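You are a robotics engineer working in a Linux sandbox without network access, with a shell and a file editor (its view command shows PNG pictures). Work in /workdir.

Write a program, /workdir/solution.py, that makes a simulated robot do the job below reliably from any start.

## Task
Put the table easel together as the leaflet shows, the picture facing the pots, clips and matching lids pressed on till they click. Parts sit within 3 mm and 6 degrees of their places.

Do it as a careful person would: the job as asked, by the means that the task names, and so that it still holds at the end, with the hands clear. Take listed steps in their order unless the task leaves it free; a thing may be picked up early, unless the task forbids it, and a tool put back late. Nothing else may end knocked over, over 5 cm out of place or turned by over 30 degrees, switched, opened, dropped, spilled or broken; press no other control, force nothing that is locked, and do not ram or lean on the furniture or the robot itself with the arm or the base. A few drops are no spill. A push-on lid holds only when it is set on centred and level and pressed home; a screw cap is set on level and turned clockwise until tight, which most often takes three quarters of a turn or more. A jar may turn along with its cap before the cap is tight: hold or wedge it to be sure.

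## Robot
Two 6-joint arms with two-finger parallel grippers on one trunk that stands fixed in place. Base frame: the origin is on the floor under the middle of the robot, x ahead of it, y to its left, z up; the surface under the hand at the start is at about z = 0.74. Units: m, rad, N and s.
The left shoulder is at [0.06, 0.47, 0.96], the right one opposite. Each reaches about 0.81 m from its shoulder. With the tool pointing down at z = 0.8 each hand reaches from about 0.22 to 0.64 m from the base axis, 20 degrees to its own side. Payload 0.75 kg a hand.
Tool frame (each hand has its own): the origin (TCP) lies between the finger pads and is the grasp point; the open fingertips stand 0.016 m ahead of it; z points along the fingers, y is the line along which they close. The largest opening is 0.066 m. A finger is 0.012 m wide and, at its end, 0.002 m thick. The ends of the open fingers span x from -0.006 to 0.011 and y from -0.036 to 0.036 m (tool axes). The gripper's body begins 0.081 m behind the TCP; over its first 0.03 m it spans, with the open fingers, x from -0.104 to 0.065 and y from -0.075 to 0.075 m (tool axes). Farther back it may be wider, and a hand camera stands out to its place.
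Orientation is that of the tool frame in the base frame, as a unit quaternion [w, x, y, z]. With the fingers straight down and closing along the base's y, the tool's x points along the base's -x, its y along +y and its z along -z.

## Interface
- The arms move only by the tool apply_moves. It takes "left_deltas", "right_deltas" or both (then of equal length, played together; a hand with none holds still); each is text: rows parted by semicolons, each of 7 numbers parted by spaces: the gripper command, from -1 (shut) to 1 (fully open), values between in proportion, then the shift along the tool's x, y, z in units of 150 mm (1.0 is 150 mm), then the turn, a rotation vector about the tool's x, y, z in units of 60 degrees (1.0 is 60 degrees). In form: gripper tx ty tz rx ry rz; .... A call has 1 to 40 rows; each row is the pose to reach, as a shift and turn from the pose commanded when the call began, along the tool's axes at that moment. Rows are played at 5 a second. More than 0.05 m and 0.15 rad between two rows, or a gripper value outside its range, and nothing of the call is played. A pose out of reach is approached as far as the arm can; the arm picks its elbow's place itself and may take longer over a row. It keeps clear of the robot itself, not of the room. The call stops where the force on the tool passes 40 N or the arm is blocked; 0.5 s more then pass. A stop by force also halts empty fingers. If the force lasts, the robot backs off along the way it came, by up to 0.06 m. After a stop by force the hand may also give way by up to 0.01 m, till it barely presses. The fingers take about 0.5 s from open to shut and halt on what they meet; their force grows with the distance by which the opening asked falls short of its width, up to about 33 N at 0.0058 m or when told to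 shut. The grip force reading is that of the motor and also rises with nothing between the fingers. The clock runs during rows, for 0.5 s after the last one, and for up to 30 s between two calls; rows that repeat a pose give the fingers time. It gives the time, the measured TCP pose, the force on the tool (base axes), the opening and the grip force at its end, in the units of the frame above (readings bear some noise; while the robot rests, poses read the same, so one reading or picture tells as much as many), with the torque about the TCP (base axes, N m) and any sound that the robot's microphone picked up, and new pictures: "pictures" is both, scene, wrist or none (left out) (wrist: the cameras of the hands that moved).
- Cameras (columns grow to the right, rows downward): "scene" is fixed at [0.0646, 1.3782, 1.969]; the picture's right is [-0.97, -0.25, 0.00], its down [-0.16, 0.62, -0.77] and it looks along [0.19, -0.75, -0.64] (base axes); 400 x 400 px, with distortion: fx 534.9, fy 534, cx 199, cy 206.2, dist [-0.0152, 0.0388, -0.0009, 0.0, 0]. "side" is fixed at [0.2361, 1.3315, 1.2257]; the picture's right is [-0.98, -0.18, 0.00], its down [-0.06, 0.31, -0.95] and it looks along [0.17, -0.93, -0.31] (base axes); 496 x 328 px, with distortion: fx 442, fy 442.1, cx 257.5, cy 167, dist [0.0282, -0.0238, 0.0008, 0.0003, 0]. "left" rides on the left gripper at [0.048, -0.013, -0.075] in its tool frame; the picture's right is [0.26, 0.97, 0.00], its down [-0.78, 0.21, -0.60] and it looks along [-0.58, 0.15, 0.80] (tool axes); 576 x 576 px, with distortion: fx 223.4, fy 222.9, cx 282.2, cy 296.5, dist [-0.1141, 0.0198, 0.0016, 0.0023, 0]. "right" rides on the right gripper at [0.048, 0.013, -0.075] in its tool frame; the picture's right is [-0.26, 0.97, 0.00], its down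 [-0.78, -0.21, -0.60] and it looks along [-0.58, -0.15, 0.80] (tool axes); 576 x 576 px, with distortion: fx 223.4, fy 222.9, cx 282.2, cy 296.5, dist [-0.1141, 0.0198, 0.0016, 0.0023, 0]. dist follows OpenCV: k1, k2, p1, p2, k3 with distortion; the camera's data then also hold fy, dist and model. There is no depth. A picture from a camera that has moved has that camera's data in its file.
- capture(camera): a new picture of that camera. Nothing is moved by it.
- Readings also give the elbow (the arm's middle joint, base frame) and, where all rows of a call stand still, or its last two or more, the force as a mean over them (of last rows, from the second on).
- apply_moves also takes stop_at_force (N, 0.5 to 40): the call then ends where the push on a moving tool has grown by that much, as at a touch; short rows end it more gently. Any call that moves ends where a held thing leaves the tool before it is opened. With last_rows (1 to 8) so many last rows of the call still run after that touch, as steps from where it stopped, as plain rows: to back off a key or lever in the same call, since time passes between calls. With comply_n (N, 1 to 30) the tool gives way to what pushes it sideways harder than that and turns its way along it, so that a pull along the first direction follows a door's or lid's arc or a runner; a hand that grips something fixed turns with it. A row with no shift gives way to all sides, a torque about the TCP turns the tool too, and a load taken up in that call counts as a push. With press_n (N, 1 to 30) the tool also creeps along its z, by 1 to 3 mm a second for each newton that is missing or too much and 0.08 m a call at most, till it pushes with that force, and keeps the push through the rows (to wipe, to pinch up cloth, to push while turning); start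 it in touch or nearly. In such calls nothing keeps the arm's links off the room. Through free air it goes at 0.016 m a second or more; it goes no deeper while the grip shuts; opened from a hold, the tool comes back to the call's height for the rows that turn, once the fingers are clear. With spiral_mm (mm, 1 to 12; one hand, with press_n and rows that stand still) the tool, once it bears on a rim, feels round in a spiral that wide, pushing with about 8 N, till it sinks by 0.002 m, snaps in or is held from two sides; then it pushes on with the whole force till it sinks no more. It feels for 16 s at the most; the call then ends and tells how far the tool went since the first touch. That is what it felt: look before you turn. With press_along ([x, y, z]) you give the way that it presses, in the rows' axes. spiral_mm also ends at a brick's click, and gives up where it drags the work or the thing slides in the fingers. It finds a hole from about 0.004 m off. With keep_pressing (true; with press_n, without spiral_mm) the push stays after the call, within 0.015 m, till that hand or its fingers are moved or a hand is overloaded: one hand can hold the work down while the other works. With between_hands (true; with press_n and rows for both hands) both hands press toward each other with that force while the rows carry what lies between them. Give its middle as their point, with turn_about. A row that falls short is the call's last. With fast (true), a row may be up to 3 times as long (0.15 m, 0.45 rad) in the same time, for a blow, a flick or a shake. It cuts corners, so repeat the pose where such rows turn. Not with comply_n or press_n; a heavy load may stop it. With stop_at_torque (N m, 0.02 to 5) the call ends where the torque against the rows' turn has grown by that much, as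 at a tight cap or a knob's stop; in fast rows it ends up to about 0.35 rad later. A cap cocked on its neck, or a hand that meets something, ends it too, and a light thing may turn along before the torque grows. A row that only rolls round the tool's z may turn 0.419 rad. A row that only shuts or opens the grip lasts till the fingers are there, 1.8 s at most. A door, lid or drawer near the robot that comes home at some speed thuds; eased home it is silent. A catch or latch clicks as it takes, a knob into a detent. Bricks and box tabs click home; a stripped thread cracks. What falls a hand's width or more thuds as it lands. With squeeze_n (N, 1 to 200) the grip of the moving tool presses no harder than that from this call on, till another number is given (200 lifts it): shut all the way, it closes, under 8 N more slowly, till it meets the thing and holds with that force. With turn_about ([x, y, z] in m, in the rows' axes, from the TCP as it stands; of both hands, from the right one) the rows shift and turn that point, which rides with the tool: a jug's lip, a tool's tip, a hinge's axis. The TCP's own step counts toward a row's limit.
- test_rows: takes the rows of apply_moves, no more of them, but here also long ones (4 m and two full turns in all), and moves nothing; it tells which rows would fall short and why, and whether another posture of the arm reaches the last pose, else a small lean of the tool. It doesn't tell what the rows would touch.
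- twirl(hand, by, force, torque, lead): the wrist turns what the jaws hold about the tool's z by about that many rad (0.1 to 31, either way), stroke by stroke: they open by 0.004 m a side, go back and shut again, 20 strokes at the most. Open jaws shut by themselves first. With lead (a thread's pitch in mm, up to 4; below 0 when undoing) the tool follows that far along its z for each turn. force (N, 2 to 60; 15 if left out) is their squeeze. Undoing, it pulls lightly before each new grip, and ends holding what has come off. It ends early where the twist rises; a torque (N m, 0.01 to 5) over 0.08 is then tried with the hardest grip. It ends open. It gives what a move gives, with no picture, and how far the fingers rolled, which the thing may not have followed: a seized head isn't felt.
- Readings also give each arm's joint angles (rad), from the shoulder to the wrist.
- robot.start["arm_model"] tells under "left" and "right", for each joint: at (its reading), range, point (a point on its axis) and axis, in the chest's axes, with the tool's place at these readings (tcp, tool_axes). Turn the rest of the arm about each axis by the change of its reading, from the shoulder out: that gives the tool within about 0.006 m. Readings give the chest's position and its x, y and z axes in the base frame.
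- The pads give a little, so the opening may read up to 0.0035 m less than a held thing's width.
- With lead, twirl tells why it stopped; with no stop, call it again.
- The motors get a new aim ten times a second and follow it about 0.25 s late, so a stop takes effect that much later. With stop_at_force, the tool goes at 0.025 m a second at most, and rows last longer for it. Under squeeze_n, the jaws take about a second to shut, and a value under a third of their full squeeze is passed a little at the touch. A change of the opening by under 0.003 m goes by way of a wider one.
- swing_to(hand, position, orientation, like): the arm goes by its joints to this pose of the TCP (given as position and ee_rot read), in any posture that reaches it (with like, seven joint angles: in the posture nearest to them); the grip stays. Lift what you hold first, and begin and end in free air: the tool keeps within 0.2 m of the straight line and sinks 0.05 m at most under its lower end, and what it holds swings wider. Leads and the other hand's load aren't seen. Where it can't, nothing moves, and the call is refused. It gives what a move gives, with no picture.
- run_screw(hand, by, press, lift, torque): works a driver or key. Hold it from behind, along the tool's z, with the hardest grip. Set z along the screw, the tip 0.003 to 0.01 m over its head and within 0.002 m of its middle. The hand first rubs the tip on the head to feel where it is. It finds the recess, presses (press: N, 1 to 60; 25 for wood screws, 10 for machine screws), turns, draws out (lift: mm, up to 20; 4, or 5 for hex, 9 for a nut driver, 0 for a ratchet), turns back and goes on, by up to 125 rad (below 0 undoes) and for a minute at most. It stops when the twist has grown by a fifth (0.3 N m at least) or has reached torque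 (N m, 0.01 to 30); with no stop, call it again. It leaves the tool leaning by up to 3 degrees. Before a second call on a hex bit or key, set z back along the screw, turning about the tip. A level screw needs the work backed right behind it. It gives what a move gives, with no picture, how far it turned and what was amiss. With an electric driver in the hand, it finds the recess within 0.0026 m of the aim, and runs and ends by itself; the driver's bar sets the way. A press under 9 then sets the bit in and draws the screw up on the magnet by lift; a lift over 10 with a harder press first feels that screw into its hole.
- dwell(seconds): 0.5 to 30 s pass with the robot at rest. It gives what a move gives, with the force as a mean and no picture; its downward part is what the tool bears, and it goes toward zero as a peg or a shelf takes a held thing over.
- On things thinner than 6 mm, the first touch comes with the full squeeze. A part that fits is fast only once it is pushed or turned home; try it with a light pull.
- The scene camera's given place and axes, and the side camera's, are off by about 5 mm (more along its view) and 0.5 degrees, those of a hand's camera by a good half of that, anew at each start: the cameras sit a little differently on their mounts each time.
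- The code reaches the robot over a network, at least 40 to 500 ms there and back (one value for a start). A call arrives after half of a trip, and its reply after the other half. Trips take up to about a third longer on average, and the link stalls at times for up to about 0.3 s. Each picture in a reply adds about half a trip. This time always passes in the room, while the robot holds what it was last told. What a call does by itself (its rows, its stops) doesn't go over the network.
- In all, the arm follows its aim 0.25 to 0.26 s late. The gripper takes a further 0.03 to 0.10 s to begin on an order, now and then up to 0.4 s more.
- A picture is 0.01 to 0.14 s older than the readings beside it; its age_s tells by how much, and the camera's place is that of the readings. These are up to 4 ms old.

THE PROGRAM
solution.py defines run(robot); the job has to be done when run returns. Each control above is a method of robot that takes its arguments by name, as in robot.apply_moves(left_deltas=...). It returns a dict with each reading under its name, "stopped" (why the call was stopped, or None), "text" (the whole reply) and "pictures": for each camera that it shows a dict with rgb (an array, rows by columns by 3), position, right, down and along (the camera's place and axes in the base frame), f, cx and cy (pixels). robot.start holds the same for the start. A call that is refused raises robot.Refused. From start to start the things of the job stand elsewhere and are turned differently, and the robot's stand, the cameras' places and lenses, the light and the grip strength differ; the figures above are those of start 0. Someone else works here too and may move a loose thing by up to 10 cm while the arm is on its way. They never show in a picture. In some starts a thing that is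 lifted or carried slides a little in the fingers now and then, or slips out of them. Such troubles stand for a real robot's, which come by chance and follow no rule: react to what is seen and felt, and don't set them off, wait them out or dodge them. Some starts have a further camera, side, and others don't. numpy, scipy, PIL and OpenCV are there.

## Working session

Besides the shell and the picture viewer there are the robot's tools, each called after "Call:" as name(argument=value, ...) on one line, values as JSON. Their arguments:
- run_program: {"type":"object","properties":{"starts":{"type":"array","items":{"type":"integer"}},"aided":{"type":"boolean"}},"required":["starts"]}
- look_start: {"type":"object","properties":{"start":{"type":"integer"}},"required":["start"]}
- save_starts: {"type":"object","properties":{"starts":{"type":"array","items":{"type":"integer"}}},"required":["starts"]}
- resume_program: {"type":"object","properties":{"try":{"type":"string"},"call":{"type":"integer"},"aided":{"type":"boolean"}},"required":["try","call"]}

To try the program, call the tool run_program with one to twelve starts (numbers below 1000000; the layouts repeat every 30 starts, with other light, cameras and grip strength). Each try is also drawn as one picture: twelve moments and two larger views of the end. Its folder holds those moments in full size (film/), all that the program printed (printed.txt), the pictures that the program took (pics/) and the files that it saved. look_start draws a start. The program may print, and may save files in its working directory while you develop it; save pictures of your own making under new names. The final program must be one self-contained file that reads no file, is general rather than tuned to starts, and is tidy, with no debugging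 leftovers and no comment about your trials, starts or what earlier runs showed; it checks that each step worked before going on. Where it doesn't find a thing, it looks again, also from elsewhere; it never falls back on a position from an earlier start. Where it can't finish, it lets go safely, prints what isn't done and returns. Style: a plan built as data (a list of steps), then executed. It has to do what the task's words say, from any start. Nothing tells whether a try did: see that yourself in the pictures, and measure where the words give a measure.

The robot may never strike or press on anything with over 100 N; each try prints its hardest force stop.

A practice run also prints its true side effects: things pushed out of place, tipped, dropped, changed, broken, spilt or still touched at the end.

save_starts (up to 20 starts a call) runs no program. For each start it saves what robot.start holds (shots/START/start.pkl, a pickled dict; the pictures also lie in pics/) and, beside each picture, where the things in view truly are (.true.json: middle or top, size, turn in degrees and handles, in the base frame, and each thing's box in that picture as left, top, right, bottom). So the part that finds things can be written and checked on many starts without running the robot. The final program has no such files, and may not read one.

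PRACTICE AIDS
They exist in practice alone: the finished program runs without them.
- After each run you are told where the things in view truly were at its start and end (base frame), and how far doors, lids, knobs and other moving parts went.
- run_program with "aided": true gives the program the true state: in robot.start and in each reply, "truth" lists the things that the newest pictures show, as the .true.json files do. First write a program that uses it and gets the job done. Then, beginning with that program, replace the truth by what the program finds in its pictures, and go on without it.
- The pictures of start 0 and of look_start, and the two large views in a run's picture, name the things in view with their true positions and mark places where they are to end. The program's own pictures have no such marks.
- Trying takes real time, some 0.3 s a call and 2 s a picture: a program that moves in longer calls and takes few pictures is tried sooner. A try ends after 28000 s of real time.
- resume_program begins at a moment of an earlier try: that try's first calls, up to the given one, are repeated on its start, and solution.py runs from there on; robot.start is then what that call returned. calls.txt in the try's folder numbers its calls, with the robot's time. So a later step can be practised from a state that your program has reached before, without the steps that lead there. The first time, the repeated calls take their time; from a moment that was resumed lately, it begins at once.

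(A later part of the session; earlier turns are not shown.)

```bash
cd /workdir && cat src/g_arm.py src/h_room.py
```

```text
# ---------------------------------------------------------------- an arm

STIFFNESS = np.array([200, 265, 227, 140, 100, 30])  # of the joints (N m per rad)
CALIBRATION_SPREAD = np.r_[np.array([1, 0.7, 0.7, 2.5, 2.5, 2.5]) * DEG, 1e-6, 0.02, 0.02, 0.03, 0.03, 1e-6,
                           spread([6, 6, 3], 0.2), spread(0.5, 0.3)]


class Arm(Chain):
    """An arm with its calibration. Poses are true ones, as far as the calibration knows."""

    def __init__(self, robot, name):
        super().__init__(1 if name == 'left' else -1)
        self.robot, self.name, self.partner = robot, name, None
        self.calibration = np.zeros(len(CALIBRATION_SPREAD))
        self.trim = np.eye(4)  # what the last pictures added to the calibration, good for poses nearby
        self.drift = np.zeros(6)  # by how much the last moves missed their goal
        self.opening, self.load, self.grip, self.blue, self.sure, self.clicks = OPEN, None, None, TABLE_BLUE, False, 0
        self.note(robot.start)
        self.command = self.tool(self.q)
        self.given_mount = self.mount = inv(self.tool(self.q)) @ self.given_camera(robot.start['pictures'][name])

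    @staticmethod
    def given_camera(picture):
        return frame(picture['position'], picture['right'], picture['down'], picture['along'])

    def note(self, reply):
        self.q = self.joints(pose(reply[self.name + '_position'], Rotation.from_quat(np.roll(reply[self.name + '_ee_rot'], -1)).as_rotvec()))
        self.width = reply[self.name + '_width']
        self.force = np.array(reply[self.name + '_ft_force'])  # DEV
        self.clicks += any(sound in line for line in reply['text'].splitlines() if line.startswith('heard') for sound in ('snap', 'click'))
        return reply

    def bent(self, q, calibration):
        return q + calibration[:6] + calibration[6:12] * self.levers(q)

    def stand(self, calibration):
        return self.trim @ pose(self.shoulder) @ pose(calibration[12:15], calibration[15:18]) @ pose(-self.shoulder)

    def true(self, q, calibration=None):
        calibration = self.calibration if calibration is None else calibration
        return self.stand(calibration) @ self.tool(self.bent(q, calibration))

    def camera(self, q, calibration=None):
        calibration = self.calibration if calibration is None else calibration
        return self.true(q, calibration) @ pose(calibration[18:21], calibration[21:]) @ self.mount

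    @property
    def T(self):
        return self.true(self.q)

    def solve(self, T):
        """The readings at which the tool is truly at T."""
        bent = self.joints(inv(self.stand(self.calibration)) @ T)
        q = bent - self.calibration[:6]
        return q + bent - self.bent(q, self.calibration)

    def ease(self, T):
        """How far within reach and the joints' limits poses are (m; negative beyond), and their joint angles."""
        q = self.solve(T)
        limits = np.minimum(q - LOWEST, HIGHEST - q).min(-1)
        stretch = np.maximum(self.stretch(self.tool(q)), self.stretch(inv(self.stand(self.calibration)) @ T))
        return np.minimum(np.maximum(REACH - stretch, (UTMOST_REACH - stretch) / 5), limits * 0.1), q

    def balls(self, q, width=None):
        """Centres and radii of balls that fill the gripper and the forearm."""
        hand = hand_balls(self.width if width is None else width)
        _, forearm, _, tool = self.links(self.bent(q, self.calibration))
        stand = self.stand(self.calibration)
        centres = [apply(stand @ tool, hand[..., :3]), apply(stand @ forearm, np.outer([0, 0.07, 0.13, 0.19, 0.25], Z))]
        return np.concatenate(centres, -2), np.r_[hand.reshape(-1, *hand.shape[-2:])[0, :, 3], np.full(5, 0.042)]

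    def swing(self, q):
        """Goes to joint angles in free air; unlike rows, this does not depend on the pose last commanded."""
        q = q - self.rest_offset(q, 0)
        T = self.tool(q)
        self.note(self.robot.swing_to(hand=self.name, position=T[:3, 3].tolist(), like=np.insert(q, 2, 0).tolist(),
                                      orientation=np.roll(Rotation.from_matrix(T[:3, :3]).as_quat(), 1).tolist()))
        self.command, self.sure = T, True

    def settle(self):
        """In free air, makes sure again of the pose last commanded."""
        if not self.sure:
            self.swing(self.q)

    def play(self, commands, **options):
        """Plays commanded tool poses as rows. Returns why it was stopped, if it was."""
        for first in range(0, len(commands), 40):
            chunk = commands[first:first + 40]
            steps = twist_to(np.eye(4), inv(self.command) @ chunk) / np.repeat([0.15, np.pi / 3], 3)
            rows = ';'.join(' '.join('%.6f' % value for value in [2 * self.opening / OPEN - 1, *step]) for step in steps)
            reply = self.note(self.robot.apply_moves(**{self.name + '_deltas': rows}, **options))
            self.command = chunk[-1]
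            if reply['stopped']:
                self.partner.note(reply)
                for arm in (self, self.partner):
                    arm.command, arm.sure = arm.tool(arm.q), False
                return reply['stopped']

    def follow(self, path, tendency=0, lead=0):
        """Goes through joint angles, commanding ahead of each by what the joints will trail."""
        steps = np.diff(np.vstack([self.q, path]), axis=0) * min(len(path), 4) + tendency
        aims = path + lead - self.rest_offset(path, np.clip(steps / 0.003, -1, 1))
        commands, last = [], self.q + (self.joints(self.command) - self.q + np.pi) % (2 * np.pi) - np.pi
        for aim in aims:
            distance, angle = apart(self.tool(last), self.tool(aim))
            commands.extend(np.linspace(last, aim, int(max(distance / 0.047, angle / 0.145)) + 2)[1:])
            last = aim
        return self.play(self.tool(np.array(commands)))

    def between(self, start, end, step=0.04):
        """Joint angles evenly from start (left out) to end, with the tool moving about a step each time."""
        poses = self.tool(np.linspace(start, end, 9))
        distance, angle = apart(poses[:-1], poses[1:])
        return np.linspace(start, end, int(max(8 * distance.max(), 2.5 * angle.max(), 0.2 * abs(end - start).max()) / step) + 2)[1:]

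    def line(self, T, step=0.02):
        """Moves the tool straight to a pose."""
        twist = twist_to(self.T, T)
        count = int(max(norm(twist[:3]), norm(twist[3:]) * 0.2) / step) + 1
        return self.follow(self.solve(nudge(self.T, np.outer(np.arange(1, count + 1) / count, twist))))

    def close_in(self, T, step=0.008):
        """Like `line`, for moves that go on in one direction: each makes up for what the earlier ones missed by."""
        stopped = self.line(nudge(T, -self.drift), step)
        self.drift = np.clip(self.drift + 0.4 * twist_to(T, self.T), -spread(5, 1), spread(5, 1))
        return stopped

    def press(self, poses, way, forces):
        """Goes through poses at which something may be in the way, pushing along a direction with a force (N) at each.

        The command leads by what that force bends each joint, so that the tool does not push sideways as well."""
        poses = nudge(np.array(poses), -self.drift)
        path = self.solve(poses)
        pinch = lambda q: apply(self.true(q), PINCH[None])[..., 0, :]
        levers = (pinch(path[-1] + 1e-6 * np.eye(6)) - pinch(path[-1])) @ way * 1e6
        return self.follow(path, self.solve(shifted(poses, way * 0.003)) - path, np.outer(forces, levers / STIFFNESS))

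    def fingers(self, opening, **options):
        self.opening = min(opening, OPEN)
        return self.play(self.tool(self.q - self.rest_offset(self.q, 0))[None], **options)

    def look(self, other):
        picture = self.robot.capture(camera=self.name)['pictures'][self.name]
        self.q = self.joints(self.given_camera(picture) @ inv(self.given_mount))
        view = View(picture)
        view.arm, view.q, view.hands = self, self.q, [(arm, arm.q, arm.width) for arm in (self, other)]
        return self.place(view)

    def place(self, view):
        """Gives a picture of this arm's its pose as now calibrated, and masks out this hand, the trunk and the other arm."""
        view.T, view.blue, view.free[:] = self.camera(view.q), self.blue, 1
        view.free[int(0.84 * view.size[1]):] = 0
        for (arm, q, width), sign in itertools.product(view.hands, (-1, 1)):
            for part in finger(sign, width):
                view.hide(apply(arm.true(q), part))
        for x, y in itertools.product((0, 60, 120), range(-600, 600, 60)):
            view.hide(np.insert(rectangle(x, x + 60, y, y + 60), 2, 842, axis=1) * MM)
        other, q, width = view.hands[1]
        centres, radii = other.balls(q, width)
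        view.hide_balls(centres[radii > 0], radii[radii > 0])
        return view

    def find_blue(self, views):
        """Learns how this camera shows the table: as the bluer half of what lies in the middle."""
        rgb = np.vstack([view.colours(GRID[40:120:2, 50:270:2])[0] for view in views]).astype(float)
        blueness = (rgb[:, 2] - rgb[:, 0]) / (rgb.sum(1) + 30)
        self.blue = np.median(rgb[blueness >= np.median(blueness)], 0)

    def find_camera(self, views):
        """Corrects the camera's place on the hand from where its pictures show the open fingertips."""
        shifts = []
        for view in views:
            bare = copy.copy(view)
            bare.T, bare.free = self.mount, np.ones_like(view.free)
            tips = match([bare], [(FINGERTIPS, np.eye(4))], spread(3.5, 0.01))
            shifts.append(Sighting(bare, FINGERTIPS, tips, spread(3.5, 0.01)).T[:3, 3])
        self.mount = shifted(self.mount, -np.median(shifts, 0))


# ---------------------------------------------------------------- moving among the things

MARGIN = 0.022  # kept from all things while travelling
BACK = 0.06  # how far from a thing the hand begins to reach for it


def aimed(place, heading, lean, roll):
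    """A tool pose that leans from straight down toward a heading (degrees)."""
    return pose(place) @ spin(Z, heading * DEG) @ spin(Y, np.pi - lean * DEG) @ spin(Z, roll * DEG)


class Route:
    """The search for a free way of one arm: a tree of joint angles grows from either end until the two meet."""
    WEIGHTS = np.array([0.5, 0.5, 0.4, 0.25, 0.3, 0.25])

    def __init__(self, room, arm, goal):
        self.room, self.arm, self.ends, self.solids = room, arm, np.array([arm.q, goal]), room.solids(arm.load)
        self.tools, self.space, self.caution = arm.true(self.ends), room.space(arm, self.ends, self.solids), 2

    def free(self, q):
        """Whether joint angles leave the margin, which narrows toward ends that lie in tight places, and keep a pot upright.

        As long as the caution is over 1, a load also has to stay low and well over the table."""
        arm, caution = self.arm, min(self.caution, 1)
        away = norm(arm.true(q)[:, None, :3, 3] - self.tools[:, :3, 3], axis=2)
        needed = (self.space - np.maximum(0.15 * self.space, MM) + 0.2 * caution ** 2 * away).min(1)
        free = self.room.space(arm, q, self.solids) >= np.minimum(MARGIN * (1 + caution) / 2, needed)
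        if arm.load and self.caution > 1:
            exposures = self.room.exposure(arm, np.vstack([self.ends, q]))
            free &= exposures[2:] < max(*exposures[:2], -0.03) + 0.03 + 0.25 * (2 - self.caution) ** 2
        if arm.load and arm.load.kind in POTS.values():
            tilts = np.arccos((arm.true(np.vstack([self.ends, q])) @ arm.load.relative)[:, 2, 2].clip(-1, 1))
            free &= tilts[2:] < tilts[:2].max() + 20 * DEG
        return free

    def advance(self, starts, targets):
        """How far the arm gets from each start toward its target."""
        legs = [np.vstack([start, self.arm.between(start, target, 0.012)]) for start, target in zip(starts, targets)]
        free = np.split(self.free(np.vstack(legs)), np.cumsum([len(leg) for leg in legs])[:-1])
        return np.array([leg[np.argmin([*each[1:], False])] for leg, each in zip(legs, free)])

    def grow(self, tree, targets):
        """Adds branches toward some targets to a tree (a list of ways from its root) and returns them."""
        stems = [tree[k] for k in cdist(targets * self.WEIGHTS, [way[-1] * self.WEIGHTS for way in tree]).argmin(1)]
        branches = [[*stem, tip] for stem, tip in zip(stems, self.advance([stem[-1] for stem in stems], targets))]
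        tree += [way for way in branches if (way[-1] != way[-2]).any()]
        return branches

    def targets(self, tree, count=60):
        """Joint angles drawn by chance, above the tree's tips and above the straight way."""
        arm, goal = self.arm, self.ends.sum(0) - tree[0][0]
        tips = np.array([tree[k][-1] for k in RANDOM.integers(len(tree), size=count)])
        share, size = RANDOM.uniform(-1, 1, (count, 1)).clip(0), RANDOM.uniform(0.2, 1, (count, 1))
        tools = arm.true(tips + share * (goal - tips))
        straight = (1 - share) * arm.true(tips)[:, :3, 3] + share * arm.true(goal)[:3, 3]
        tools = shifted(tools, (straight - tools[:, :3, 3]) * (arm.load is not None and self.caution > 1))
        scatter = RANDOM.normal(size=(count, 6)) * spread(35, 12) + np.pad(Z * 0.1 - tools[:, :3, 2] * 0.04, ((0, 0), (0, 3)))
        ease, q = arm.ease(nudge(tools, scatter * size * (1 + share)))
        return np.vstack([goal, q[ease > 0][:12]])

    def shorten(self, way):
        kept = [0]
        while kept[-1] < len(way) - 1:
            later = way[kept[-1] + 1:]
            reached = (self.advance([way[kept[-1]]] * len(later), later) == later).all(1)
            kept.append(kept[-1] + 1 + np.flatnonzero(reached).max(initial=0))
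        return way[kept]

    def find(self):
        """Joint angles to pass through, or None."""
        if (self.advance(self.ends[:1], self.ends[1:]) == self.ends[1]).all():
            return self.ends
        trees, found = [[[end]] for end in self.ends], []
        for turn, self.caution in enumerate(np.r_[np.linspace(2, 1, 20), np.linspace(1, 0, 30)]):
            own, other = trees[turn % 2], trees[1 - turn % 2]
            branches = self.grow(own, self.targets(own))
            for way, back in zip(branches, self.grow(other, np.array([way[-1] for way in branches]))):
                if (way[-1] == back[-1]).all():
                    found.append(np.array(way + back[-2::-1])[::1 - 2 * (turn % 2)])
            if found:
                length = lambda way: norm(np.diff(way, axis=0) * self.WEIGHTS, axis=1).sum()
                return min(map(self.shorten, sorted(found, key=length)[:2]), key=length)


class Room:
    """The two arms and the things on the table, and ways for an arm to get about without touching any."""

    def __init__(self, robot):
        self.robot, self.arms, self.things = robot, [Arm(robot, 'right'), Arm(robot, 'left')], []
        self.unknown = []  # solids that fill places where there may be something
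        self.table = np.ones(GRID.shape[:2], bool)
        self.arms[0].partner, self.arms[1].partner = self.arms[::-1]

    def all(self, *kinds):
        return [thing for thing in self.things if thing.kind in kinds]

    def on_table(self, points):
        return self.table[cells_under(points)]

    def exposure(self, arm, q):
        """For joint angles, by how much the arm's load is higher over the table than it is far from the table's edge."""
        middles = apply(arm.true(q) @ arm.load.relative, arm.load.kind.shape.middle[None])[:, 0]
        inland, outside = (cv2.distanceTransform(area.astype(np.uint8), cv2.DIST_L2, 3) * CELL for area in (self.table, ~self.table))
        return middles[:, 2] - TABLE - np.minimum(inland - outside, 0.25)[cells_under(middles)]

    def solids(self, *without):
        return [TABLE_TOP, *TRUNK, *self.unknown, *[solid for thing in self.things if thing not in without for solid in thing.boxes()]]

    def space(self, arm, q, solids, width=None):
        """For joint angles, how far the arm and its load stay from the solids and from the other arm."""
        centres, radii = arm.balls(q, width)
        others, other_radii = arm.partner.balls(arm.partner.q)
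        if arm.load:
            centres = np.concatenate([centres, apply(arm.true(q) @ arm.load.relative, arm.load.kind.skin)], 1)
            radii = np.r_[radii, np.zeros(len(arm.load.kind.skin))]
        least = clearance(centres, radii, solids)
        near = norm(centres - others.mean(0), axis=2).min(1) < 0.45
        gaps = cdist(centres[near, ::2].reshape(-1, 3), others[::2]) - other_radii[::2]
        least[near] = np.minimum(least[near], (gaps.min(1).reshape(-1, len(radii[::2])) - radii[::2]).min(1, initial=1) - 0.02)
        return least

    def route(self, arm, goal):
        return Route(self, arm, goal).find()

    def travel(self, arm, goal, nodes=None, short=0):
        """Goes to joint angles by a free way, or until the tool is so far short of them."""
        arm.trim, arm.drift = np.eye(4), np.zeros(6)
        arm.settle()
        nodes = self.route(arm, goal) if nodes is None else nodes
        if nodes is None:
            raise Trouble(f'the {arm.name} arm finds no free way')
        path = np.vstack([np.vstack([arm.between(start, end), end]) for start, end in zip(nodes, nodes[1:])])[:-1]
        path = path[:max(1, (apart(arm.tool(path), arm.tool(goal))[0] >= short).sum())]
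        stopped = arm.follow(path)
        if stopped or abs(arm.q - path[-1]).max() > 0.1:
            raise Trouble(f'the {arm.name} arm was held up' + (f': {stopped}' if stopped else ''))
        if apart(arm.T, arm.true(path[-1]))[0] > 0.011:
            print('  resync', arm.q - path[-1])  # DEV
            arm.swing(path[-1])

    def back_off(self, arm):
        """Draws a hand that is among the things straight back and up, as far as that brings it nearer to nothing."""
        ways = np.array([-arm.T[:3, 2] * back * (not arm.load) + Z * up for back in (0.09, 0.06, 0.03, 0) for up in (0.08, 0.04, 0.02, 0)])
        solids = self.solids(arm.load)
        least = min(self.space(arm, arm.q[None], solids)[0], MARGIN) - MM
        if least > 0.02 and arm.T[2, 3] > TABLE + 0.2:
            return
        for way in ways[np.argsort(-norm(ways, axis=1))][:-1]:
            ease, q = arm.ease(shifted(arm.T, np.outer(np.linspace(0.15, 1, 8), way)))
            if ease.min() > -0.005 and self.space(arm, q, solids).min() > least:
                return arm.follow(q)

    def viewpoints(self, arm, points, ranges, without=(), liking=lambda directions: 0):
        """Joint angles from which the arm's camera shows these points well, best first."""
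        middle = points.mean(0)
        azimuth, elevation, distance = [a.ravel() for a in np.meshgrid(np.arange(0, 360, 15) * DEG, np.arange(15, 90, 14) * DEG, ranges)]
        sights = spin(Z, azimuth) @ spin(Y, np.pi / 2 + elevation)
        eyes = middle - sights[:, :3, 2] * distance[:, None]
        cameras = shifted(sights, eyes)[:, None] @ spin(Z, np.arange(0, 360, 20) * DEG) @ spin(X, -28 * DEG)
        ease, q = arm.ease(cameras @ inv(arm.mount))
        usable = np.nonzero(ease > 0.005)
        space = np.full(ease.shape, -1.0)
        space[usable] = self.space(arm, q[usable], self.solids(arm.load), OPEN)
        merits = np.where(space > MARGIN, np.minimum(space, 0.035) * 5 + np.minimum(ease, 0.03) * 3 - 0.06 * abs(q - arm.q).max(-1), -9)
        centres, radii = arm.partner.balls(arm.partner.q)
        found = []
        for k in np.flatnonzero(merits.max(1) > -9):
            rays = points - eyes[k]
            along = np.clip((centres - eyes[k]) @ rays.T / dot(rays, rays), 0, 1)
            hidden = (norm(centres[:, None] - eyes[k] - along[..., None] * rays, axis=2) < radii[:, None] + 3 * MM).any(0)
            hidden |= distances(eyes[k] + np.multiply.outer(np.linspace(0, 1, 20), rays), TRUNK[0]).min(0) < 0.012
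            for shape, T in blockers_of(thing for thing in self.things if thing not in without):
                local = apply(inv(T), np.vstack([eyes[k], points]))
                hidden |= shape.hides(local[0], local[1:])
            merit = merits[k].max() + 1.5 * (1 - hidden.mean()) - 0.5 * np.log(distance[k]) + liking(-sights[k, :3, 2])
            found.append((merit, k, q[k, merits[k].argmax()]))
        return [q for *_, q in sorted(found, reverse=True)]

    def visit(self, arm, choices):
        """Goes to the first of some joint angles that can be got to; False if none can."""
        for q in choices[:4]:
            nodes = self.route(arm, q)
            if nodes is not None:
                self.travel(arm, q, nodes)
                return True
        return False

    def holds(self, arm, kind, T, rise, solids, grips=slice(None), askew=False, sways=()):
        """How much room and reach (m; none if negative) each grip leaves for a thing at T, under each of its variants.

        The hand comes or goes open along its fingers, and shut along `rise`. It also needs room to sway the thing."""
        count = len(kind.variants if askew else kind.symmetries)
        tools, *swayed = [(T @ kind.variants[:count] @ sway)[:, None] @ kind.grips[grips] for sway in (np.eye(4), *sways)]
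        ease, q = arm.ease(np.array([tools, tools @ pose(-Z * BACK / 2), tools @ pose(-Z * BACK), shifted(tools, rise), *swayed]))
        merits = np.minimum(ease[:4].min(0) / 2, 0.012)
        merits[len(kind.symmetries):, kind.widths[grips] > 0.01] = -1
        own = [] if kind is BASE else Thing(kind, T).boxes()
        for k in range(len(q)):
            usable = np.nonzero(merits > 0)
            if len(usable[0]):
                centres, radii = arm.balls(q[k][usable], kind.widths[grips][usable[1]] + kind.gapes[usable[0]])
                space = np.minimum(clearance(centres, radii, solids, 0.015), 3 * clearance(centres, radii, own[:9 * (k < 3)], 0.005))
                merits[usable] = np.minimum(merits[usable], space - MM)
        return merits
```

```bash
cd /workdir && cat src/i_scene.py src/j_plan.py
```

```text
# ---------------------------------------------------------------- knowing where things are

SWEEP = [((0.55, -0.42, 1.04), 10, 20, 0), ((0.52, -0.22, 1.0), 100, 25, -30), ((0.5, -0.16, 1.06), 10, 25, 0),
         ((0.42, -0.05, 1.0), 45, 25, 75), ((0.33, -0.08, 1.06), 10, 5, 0), ((0.3, -0.06, 0.99), 10, 38, -70),
         ((0.36, -0.24, 0.99), 60, 40, 10), ((0.33, -0.45, 1.06), 0, 5, 0)]
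UNSEEN = [box(200, 1100, -800, 800, 0, 915), box(690, 1100, -500, 500, 0, 1005)]
INVENTORY = [[LEAFLET, SIDE, SIDE], [BLOCK, PICTURE], [RAIL, RAIL, REST, *POTS.values(), *LIDS.values(), CLIP, CLIP]]
FIXTURES = (LEAFLET, BLOCK, REST)


class Scene(Room):
    """The room as the hand cameras show it."""

    def look(self, arm):
        return arm.look(arm.partner)

    def blockers(self, *without):
        return blockers_of(thing for thing in self.things if thing not in without)

    def overview(self, arm, number):
        place, heading, lean, roll = SWEEP[number]
        return arm.solve(aimed(np.multiply(place, [1, -arm.side, 1]), -arm.side * heading, lean, -arm.side * roll))

    def park(self, arm):
        if not arm.load and abs(arm.q - self.overview(arm, -1)).max() > 0.1:
            self.travel(arm, self.overview(arm, -1))

    def sweep(self):
        """Pictures of the whole table from both hands, which end parked."""
        views = []
        self.park(self.arms[1])
        for arm in self.arms:
            arm.opening = arm.opening if arm.load else OPEN
            for q in [self.overview(arm, number) for number in range(len(SWEEP)) if not arm.load]:
                if self.space(arm, q[None], self.solids(), OPEN)[0] > MARGIN and self.visit(arm, [q]):
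                    views.append(self.look(arm))
        return views

    def peer(self, place, size=0.04, toward=Z * 1.5):
        """Brings a free hand to where it has a good view of a place, from a side chosen partly by chance. Returns its arm, if it did."""
        side = unit(RANDOM.normal(size=3) * [1, 1, 0] + toward)
        arm = max(self.arms, key=lambda arm: arm.side * place[1] + RANDOM.normal() * 0.06 - bool(arm.load))
        self.park(arm.partner)
        arm.opening = OPEN
        points = place + np.insert(circle(0, 0, size, 8), 2, 0.02, axis=1)
        if self.visit(arm, self.viewpoints(arm, points, size + np.array([0.17, 0.24, 0.33]), liking=lambda sight: sight @ side)):
            return arm

    def glance(self, places, size=0.04):
        arms = (self.peer(place, size) for place in places)
        return [self.look(arm) for arm in arms if arm]

    def survey(self):
        """Calibrates the arms and finds everything."""
        self.unknown = UNSEEN
        for arm in self.arms:
            arm.swing(self.overview(arm, -1))
        views = self.sweep()
        for arm in self.arms:
            own = [view for view in views if view.arm is arm]
            arm.find_camera(own)
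            arm.find_blue(own)
        for _ in range(3):
            if self.calibrate([view.arm.place(view) for view in views]):
                break
            views += self.glance([(x, y, TABLE) for x in (0.4, 0.55) for y in (-0.12, 0, 0.12)])
        else:
            raise Trouble('the base was not found')
        self.table = Evidence(views).table()
        self.read_rings(views)
        self.take_stock(views)

    def calibrate(self, views):
        """Finds the base, and fits both arms to how their pictures show it. False if too few do."""
        def sightings(T, sd):
            found = [Sighting(view, BASE, match([view], [(BASE, T)], sd) @ T, sd) for view in views]
            return [sighting.weigh(spread(0.7, 0.12)) for sighting in found if sighting.quality > 0.78 and sighting.count > 60]

        def misfits(x):
            calibration = dict(zip(self.arms, x.reshape(-1)[6:].reshape(2, -1)))
            return [seen.misfit(seen.view.arm.camera(seen.view.q, calibration[seen.view.arm]), nudge(T, x[0])) for seen in good]

        for _, guess in Evidence(views, area=Evidence(views).table()).guesses(BASE)[:3]:
            good, T = max([(sightings(T, spread([25, 25, 12], 3.5)), T) for T in ways_round(BASE, guess)], key=lambda found: len(found[0]))
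            if min(sum(seen.view.arm is arm for seen in good) for arm in self.arms) >= 3:
                for again in (True, False):
                    x = adjust(np.r_[spread([50, 50, 0.01], [0.01, 0.01, 10]), CALIBRATION_SPREAD, CALIBRATION_SPREAD].reshape(-1, 6), misfits)
                    T = nudge(T, x[0])
                    for arm, calibration in zip(self.arms, x[1:].reshape(2, -1)):
                        arm.calibration = calibration
                    views = [view.arm.place(view) for view in views]
                    good = sightings(T, spread(3, 0.6)) if again else good
                self.base = Thing(BASE, T)
                self.things = [self.base]
                return True
        return False

    def read_rings(self, views):
        """Which colour the ring round each well has."""
        ring = lambda x: np.insert(circle(x, -67.5, 25), 2, 20, axis=1) * MM
        agreement = lambda order: sum(painted(views, colour, self.base.T, ring(x), Z) for colour, x in zip(order, WELLS))
        self.wells = dict(zip(max(itertools.permutations(PAINTS), key=agreement), WELLS))

    def confirm(self, thing, views, sd):
        """Whether the pictures show a thing about where it is thought to be; if so, its pose is brought up to date."""
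        blockers = self.blockers(thing)
        views = clearest(views, thing.kind, thing.T, blockers)
        T, quality, _ = locate(views, thing.kind, thing.T, sd, blockers) if views else (thing.T, 0, 0)
        if quality > 0.55:
            thing.T = T
        return quality > 0.55

    def gone(self, thing, views):
        """Whether the pictures show a thing's place well, but not the thing."""
        views = [view for view in views if len(view.outline(thing.kind.shape, thing.T, self.blockers(thing))[0]) > 40]
        return bool(views) and not self.confirm(thing, views, spread(4, 2))

    def take_stock(self, views, lost=()):
        """Checks the loose things against the pictures and searches for those that are missing, if need be from elsewhere."""
        lost = [*lost, *[thing for thing in self.things if thing.carrier is None and thing is not self.base and self.gone(thing, views)]]
        self.things = [thing for thing in self.things if thing not in lost]
        for attempt in range(4):
            if attempt:
                views = views[-16:] + self.glance(self.hiding_places(views, lost))
            missing = []
            for kinds in INVENTORY:
                evidence = Evidence(views, self.things, self.table)
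                for number, kind in enumerate(kinds):
                    if len(self.all(kind)) <= kinds[:number].count(kind):
                        found = evidence.find(kind)
                        (self.things if found else missing).append(found or kind)
            if not set(missing) - set(FIXTURES if attempt else ()):
                break
            self.unknown = UNSEEN if set(missing) & {LEAFLET, SIDE, PICTURE} else self.unknown
        self.things += [thing for thing in lost if thing.kind in FIXTURES and thing.kind in missing]
        self.unknown = []
        self.ground(views)

    def search(self, lost):
        """Looks for a thing, beginning round where it was last seen, and keeping clear of where it may be."""
        riders = [thing for thing in self.things if thing.carrier is lost]
        place, radius = lost.middle * [1, 1, 0] + Z * TABLE, lost.kind.shape.radius
        height = 0.2 if riders else 0.02 + lost.kind.shape.high[2]
        self.unknown = [(pose(place), Z * height, radius + 0.1)]
        views = self.glance([place] * 3, radius)
        if lost is not self.base:
            return self.take_stock(views, [lost])
        found = Evidence(views, [thing for thing in self.things if thing not in [lost, *riders]], self.table).find(BASE, riders)
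        lost.T = level(found.T) if found else lost.T
        self.unknown = []
        self.take_stock(views)

    def ground(self, views):
        """Fits once more, as standing on the table, the boards that nothing else bears."""
        for thing in self.all(SIDE, RAIL, PICTURE):
            T, middle = thing.T, np.r_[thing.middle[:2], TABLE + 0.005]
            if thing.carrier is None and min(distances(middle, bearer.boxes()[0]) for bearer in self.all(BASE, BLOCK, REST)) > 0.02:
                thing.T = shifted(T, Z * (TABLE - apply(T, thing.kind.skin)[:, 2].min()))
                if not self.confirm(thing, views, spread([7, 7, 0.5], 1)):
                    thing.T = T

    def hiding_places(self, views, lost, count=5):
        """Where things were lost, and where the pictures show the least of the bare table."""
        gaps = cv2.blur((1 - Evidence(views, self.things, self.table).of('blue', 0)) * self.table, (9, 9))
        for thing in self.things:
            gaps[distances(GRID + Z * 0.005, thing.boxes()[0]) < 0.012] = 0
        gaps *= np.min([norm(GRID - arm.shoulder, axis=2) for arm in self.arms], 0) < 0.76
        places = [thing.middle * [1, 1, 0] + Z * TABLE for thing in lost[:2]]
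        while len(places) < count:
            places.append(GRID.reshape(-1, 3)[(gaps * RANDOM.uniform(0.5, 1, gaps.shape)).argmax()])
            gaps[norm(GRID - places[-1], axis=2) < 0.08] = 0
        return sorted(places, key=lambda place: place[1])


# ---------------------------------------------------------------- the leaflet's steps

@dataclass(eq=False)
class Step:
    """One part to be fitted. Poses are in the base's frame, points in the part's."""
    name: str
    kind: Kind
    place: np.ndarray  # where the part ends
    depth: float  # how far it goes in, along its own z
    joints: list  # the points at which it meets what bears it (mm)
    force: float  # the most that it takes to press it home (N)
    on: tuple = ()  # the steps whose parts bear it; the base if none
    entry: np.ndarray = None  # where it is set down, if it then settles into its place by itself
    righting: float = 0  # the share of the way from its entry to its place that it is guided as it goes in, lest it wedge
    hook: float = 0  # if it has no chamfer to guide it: where along its x the edge lies that is slid in first
    clicks: bool = False
    part: Thing = None  # once it is in
    done: bool = False

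    def __post_init__(self):
        self.entry = self.place if self.entry is None else self.entry
        self.joints = np.array(self.joints) * MM
        self.failed_holds, self.refits = [], 0

    def home(self):
        """The place, turned the same way round as the part."""
        homes = self.place @ self.kind.symmetries
        return homes[apart(homes, self.part.relative)[1].argmin()]

    def error(self):
        """The twist from the part's place to where it is."""
        return twist_to(self.home(), self.part.relative) * [1, 1, 1, 1, 1, not self.kind.round]

    def within(self, distance, angle):
        """Whether the part's middle is within so many mm and degrees of its place."""
        error = self.error()
        middle = np.cross(error[3:], self.place[:3, :3] @ self.kind.shape.middle) + error[:3]
        return norm(middle) < distance * MM and norm(error[3:]) < angle * DEG

    def undo(self):
        """Counts the part as loose again, and returns it."""
        part, self.part, self.done = self.part, None, False
        part.ride(None)
        return part

    def righted(self, height):
        """The twist that the entry is given when the part is at a height over it."""
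        return self.righting * np.clip((self.depth + 0.009 - height) / 0.012, 0, 1) * twist_to(self.entry, self.place)

    def sways(self):
        """How far to either side the part may be slid and tilted while it is hooked in."""
        return [pose((0.005 * sign, 0, self.depth), Y * sign * 9 * DEG) for sign in (-1, 1) if self.hook]

    def give(self):
        """The motion by which the place follows the one part that bears it."""
        return nudge(self.on[0].place, self.on[0].error()) @ inv(self.on[0].place) if len(self.on) == 1 else np.eye(4)


def at(x, y, z, lean=0):
    return pose(np.array([x, y, z]) * MM, -X * lean * DEG)


def leaflet_steps(wells):
    """The plan, for wells whose rings have these colours."""
    sides = [Step(f'{hand} side', SIDE, at(x, 28.9, 7), 0.013, [(0, -13, 0), (0, 40, 0)], 6, hook=0.0045)
             for hand, x in (('left', -90), ('right', 90))]
    ends = [(-90, 0, 0), (90, 0, 0)]
    rails = [Step('top rail', RAIL, at(0, 59.35, 137.8), 0.022, ends, 5, on=sides),
             Step('lower rail', RAIL, at(0, -13.65, 21.7), 0.021, ends, 0, on=sides, entry=at(0, -12, 23, -7), righting=0.4)]
    picture = Step('picture', PICTURE, at(0, -0.6, 44.6, 15), 0.012, ends, 0, on=sides, entry=at(0, -1.8, 44.2, 7))
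    clips = [Step(f'{hand} clip', CLIP, picture.place @ at(x, 0, 127), 0.021, [(-15, 0, 0), (15, 0, 0)], 20, on=[picture], clicks=True)
             for hand, x in (('left', -60.15), ('right', 60.15))]
    pots = [Step(f'{colour} pot', POTS[colour], at(x, -67.5, 6), 0.014, [(0, 0, 0)], 0, hook=0.019) for colour, x in wells.items()]
    lids = [Step(f'{colour} lid', LIDS[colour], pot.place @ at(0, 0, 36.3), 0.008, [(0, 0, 0)], 20, on=[pot], hook=-0.0185, clicks=True)
            for colour, pot in zip(wells, pots)]
    return [*sides, *rails, picture, *clips, *pots, *lids]


def way_out(thing):
    """How a thing is lifted clear of whatever it stands in."""
    return Z * (0.04 if thing.kind in (SIDE, PICTURE, RAIL) else 0.03)


def way_in(step, T):
    """From a part's place to where it hovers."""
    return T[:3, 2] * (step.depth + HOVER)


HOVER = 0.016


# ---------------------------------------------------------------- where the base should stand

class Sites:
    """Poses of the base on a lattice, with the ways between them and how well each suits the steps to come."""

    def __init__(self, scene, steps):
        self.scene, self.steps, base = scene, [step for step in steps if step.part is None], scene.base.T
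        near = lambda here, low, high: here + 0.02 * np.arange(min(0, int((low - here) / 0.02)), max(0, int((high - here) / 0.02)) + 1)
        x, y, turn = np.meshgrid(near(base[0, 3], 0.3, 0.66), near(base[1, 3], -0.22, 0.22), np.arange(36) * 10 * DEG, indexing='ij')
        self.shape = x.shape
        self.poses = pose(np.c_[x.ravel(), y.ravel(), np.full(x.size, TABLE)], np.outer(turn + yaw_of(base), Z))
        self.here = np.argmin(np.add(*apart(self.poses, base)))
        self.loose = [thing for thing in scene.things if thing.carrier is None and thing.kind not in (BASE, SIDE, PICTURE, *FIXTURES)
                      and thing not in scene.stubborn]
        gaps = np.array([self.gap(thing) for thing in self.loose]).reshape(-1, x.size)
        self.crowded = gaps < np.minimum(0.012, gaps[:, [self.here]] - MM)
        fixed = [self.gap(thing) for thing in scene.things if thing.carrier is None and thing not in [scene.base, *self.loose]]
        corners = apply(self.poses, np.insert(rectangle(-110, 110, -85, 85), 2, 0, axis=1) * MM)
        self.room = np.where(scene.on_table(corners).all(1), np.min(fixed, 0, initial=0.05), -1)
        self.costs, self.previous = self.ways()

    def gap(self, thing):
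        points = apply(thing.T, thing.kind.skin if thing.kind is not LEAFLET else thing.kind.skin[thing.kind.skin[:, 2] < 0.1])
        points = np.unique(np.round(points * [1, 1, 0] / 0.004), axis=0) * 0.004 + Z * (TABLE + 0.01)
        return np.concatenate([distances(apply(inv(poses), points), (BASE.boxes[0][0], BASE.boxes[0][1] + Z, 0)).min(1)
                               for poses in np.array_split(self.poses, 12)])

    def spare_reach(self, arm, tools):
        """For each pose of the base, by how much the arm reaches the handiest of some tool poses in the base's frame."""
        wrists = np.unique(np.round(apply(tools, -Z[None] * HAND).reshape(-1, 3) / 0.012), axis=0) * 0.012
        return REACH - cdist(apply(inv(self.poses), arm.shoulder[None])[:, 0], wrists).min(1, initial=9)

    def ways(self):
        """What it costs to slide the base to each pose, in moves, and from where it comes."""
        grips = BASE.grips[BASE.fitting | all(thing.carrier is not self.scene.base for thing in self.scene.things)]
        held = np.max([self.spare_reach(arm, grips) for arm in self.scene.arms if not arm.load], 0) > 0.02
        usable = (self.room > min(0.012, self.room[self.here] - MM)) & held
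        usable[self.here] = True
        number, crowded, edges = np.arange(len(self.poses)).reshape(self.shape), self.crowded, []
        for move in set(itertools.product((-1, 0, 1), repeat=3)) - {(0, 0, 0)}:
            inner = tuple(slice(max(0, -step), size - max(0, step)) for step, size in zip(move[:2], self.shape))
            start, end = number[inner].ravel(), np.roll(number, np.negative(move), (0, 1, 2))[inner].ravel()
            start, end = start[usable[start] & usable[end]], end[usable[start] & usable[end]]
            cost = norm(np.multiply(move, (0.04, 0.04, 0.05))) * (1 + 2 * np.exp(-self.room[end] / 0.015))
            edges.append((cost + 0.5 * (crowded[:, end] & ~crowded[:, start]).sum(0) + 0.5 * (start == self.here), start, end))
        cost, start, end = (np.concatenate(column) for column in zip(*edges))
        return dijkstra(csr_matrix((cost, (start, end)), (number.size,) * 2), indices=self.here, return_predecessors=True)

    def built(self, base, count):
        """The solids of the easel, standing at a pose, when so many of the steps to come are done."""
        done = [(thing.kind, thing.relative) for thing in self.scene.things if thing.carrier is self.scene.base]
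        parts = [(BASE, np.eye(4)), *done, *[(step.kind, step.place) for step in self.steps[:count]]]
        return [solid for kind, T in parts for solid in Thing(kind, base @ T).boxes()]

    def best(self):
        """The way, as poses, to where the base suits the steps best for the least trouble, and the things that lie in it."""
        scene, costs = self.scene, self.costs.copy()
        fixtures = [TABLE_TOP, *TRUNK, *[solid for thing in scene.all(*FIXTURES) for solid in thing.boxes()]]
        takes = {(arm, kind): np.any([scene.holds(arm, kind, thing.T, way_out(thing), fixtures, kind.fitting).max(0) > 0
                                      for thing in scene.all(kind) if thing.carrier is None], 0)
                 for arm in scene.arms for kind in {step.kind for step in self.steps}}
        for count, step in enumerate(self.steps):
            kind = step.kind
            tools = (step.entry @ kind.symmetries[::1 + kind.round])[:, None] @ kind.grips[kind.fitting]
            hands = hand_balls(np.broadcast_to(kind.widths[kind.fitting] + 2 * PLAY, tools.shape[:2]).ravel())
            solids = self.built(np.eye(4), count) + [box(-900, 900, -900, 900, -99, 0)]
            roomy = clearance(apply(tools.reshape(-1, 4, 4), hands[..., :3]), hands[0, :, 3], solids).reshape(tools.shape[:2]) > 0.004
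            tools = shifted(tools, way_in(step, step.entry))
            strain = lambda arm, grips: 3 * np.exp(np.minimum(-self.spare_reach(arm, tools[roomy & grips]) / 0.012, 5))
            detour = 4 if kind in (SIDE, PICTURE) else 0.8
            costs += np.min([[strain(arm, takes[arm, kind]), strain(arm, True) + detour] for arm in scene.arms], (0, 1))
        for thing in scene.stubborn & set(scene.things):
            toward = min((arm.shoulder - thing.middle for arm in scene.arms), key=norm)
            reaching = thing.middle + np.outer(np.linspace(0, 0.4, 6), toward)
            costs += 8 * (cdist(self.poses[:, :2, 3], reaching[:, :2]).min(1) < 0.2) * (thing.carrier is None)
        tried = []
        for _ in range(8):
            site = costs.argmin()
            if costs[site] == np.inf:
                break
            penalty = self.awkwardness(self.poses[site], takes)
            tried.append((costs[site] + penalty, site))
            costs[np.add(*np.multiply(apart(self.poses, self.poses[site]), [[1], [0.12]])) < 0.03] = np.inf
            if min(tried)[0] < costs.min() + 0.2:
                break
        way = [min(tried)[1]]
        self.total = min(tried)[0], len(tried)  # DEV
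        while way[0] != self.here:
            way.insert(0, self.previous[way[0]])
        return self.poses[way], [thing for thing, crowded in zip(self.loose, self.crowded)
                                 if crowded[way].any() or self.cut_off(thing, self.poses[way[-1]])]

    def around(self, count, *without):
        """The solids of what still stands on the table at a step, apart from the easel."""
        kinds = [*FIXTURES, *[step.kind for step in self.steps[count:]]]
        things = [thing for thing in self.scene.all(*kinds) if thing.carrier is None and thing not in without]
        return [TABLE_TOP, *TRUNK, *[solid for thing in things for solid in thing.boxes()]]

    def cut_off(self, thing, base):
        """Whether the easel, built at a pose, will be in the way of taking a thing when its turn has come."""
        count = max(count * (step.kind is thing.kind) for count, step in enumerate(self.steps))
        merit = lambda solids: max(self.scene.holds(arm, thing.kind, thing.T, way_out(thing), solids, askew=True).max() for arm in self.scene.arms)
        if norm(thing.middle - base[:3, 3]) > 0.4:
            return False
        least = merit(self.around(count, thing) + self.built(base, count))
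        return least < 0.003 and least < 0.7 * merit(self.around(count, thing))

    def awkwardness(self, base, takes):
        """What a close look at the arms' postures and at what stands around adds to a pose's cost."""
        scene, total = self.scene, 0
        for count, step in enumerate(self.steps):
            if not step.kind.round:
                solids = self.built(base, count) + self.around(count + 1, *self.loose)
                T = base @ step.entry
                merits = {arm: scene.holds(arm, step.kind, T, way_in(step, T), solids, step.kind.fitting).max(0) for arm in scene.arms}
                direct = max(merits[arm][takes[arm, step.kind]].max(initial=-1) for arm in scene.arms)
                anyhow = max(merits[arm].max() for arm in scene.arms)
                total += 20 if anyhow <= 0 else (4 if step.kind in (SIDE, PICTURE) else 0.5) if direct <= 0 else np.exp(-direct / 0.002)
        return total
```

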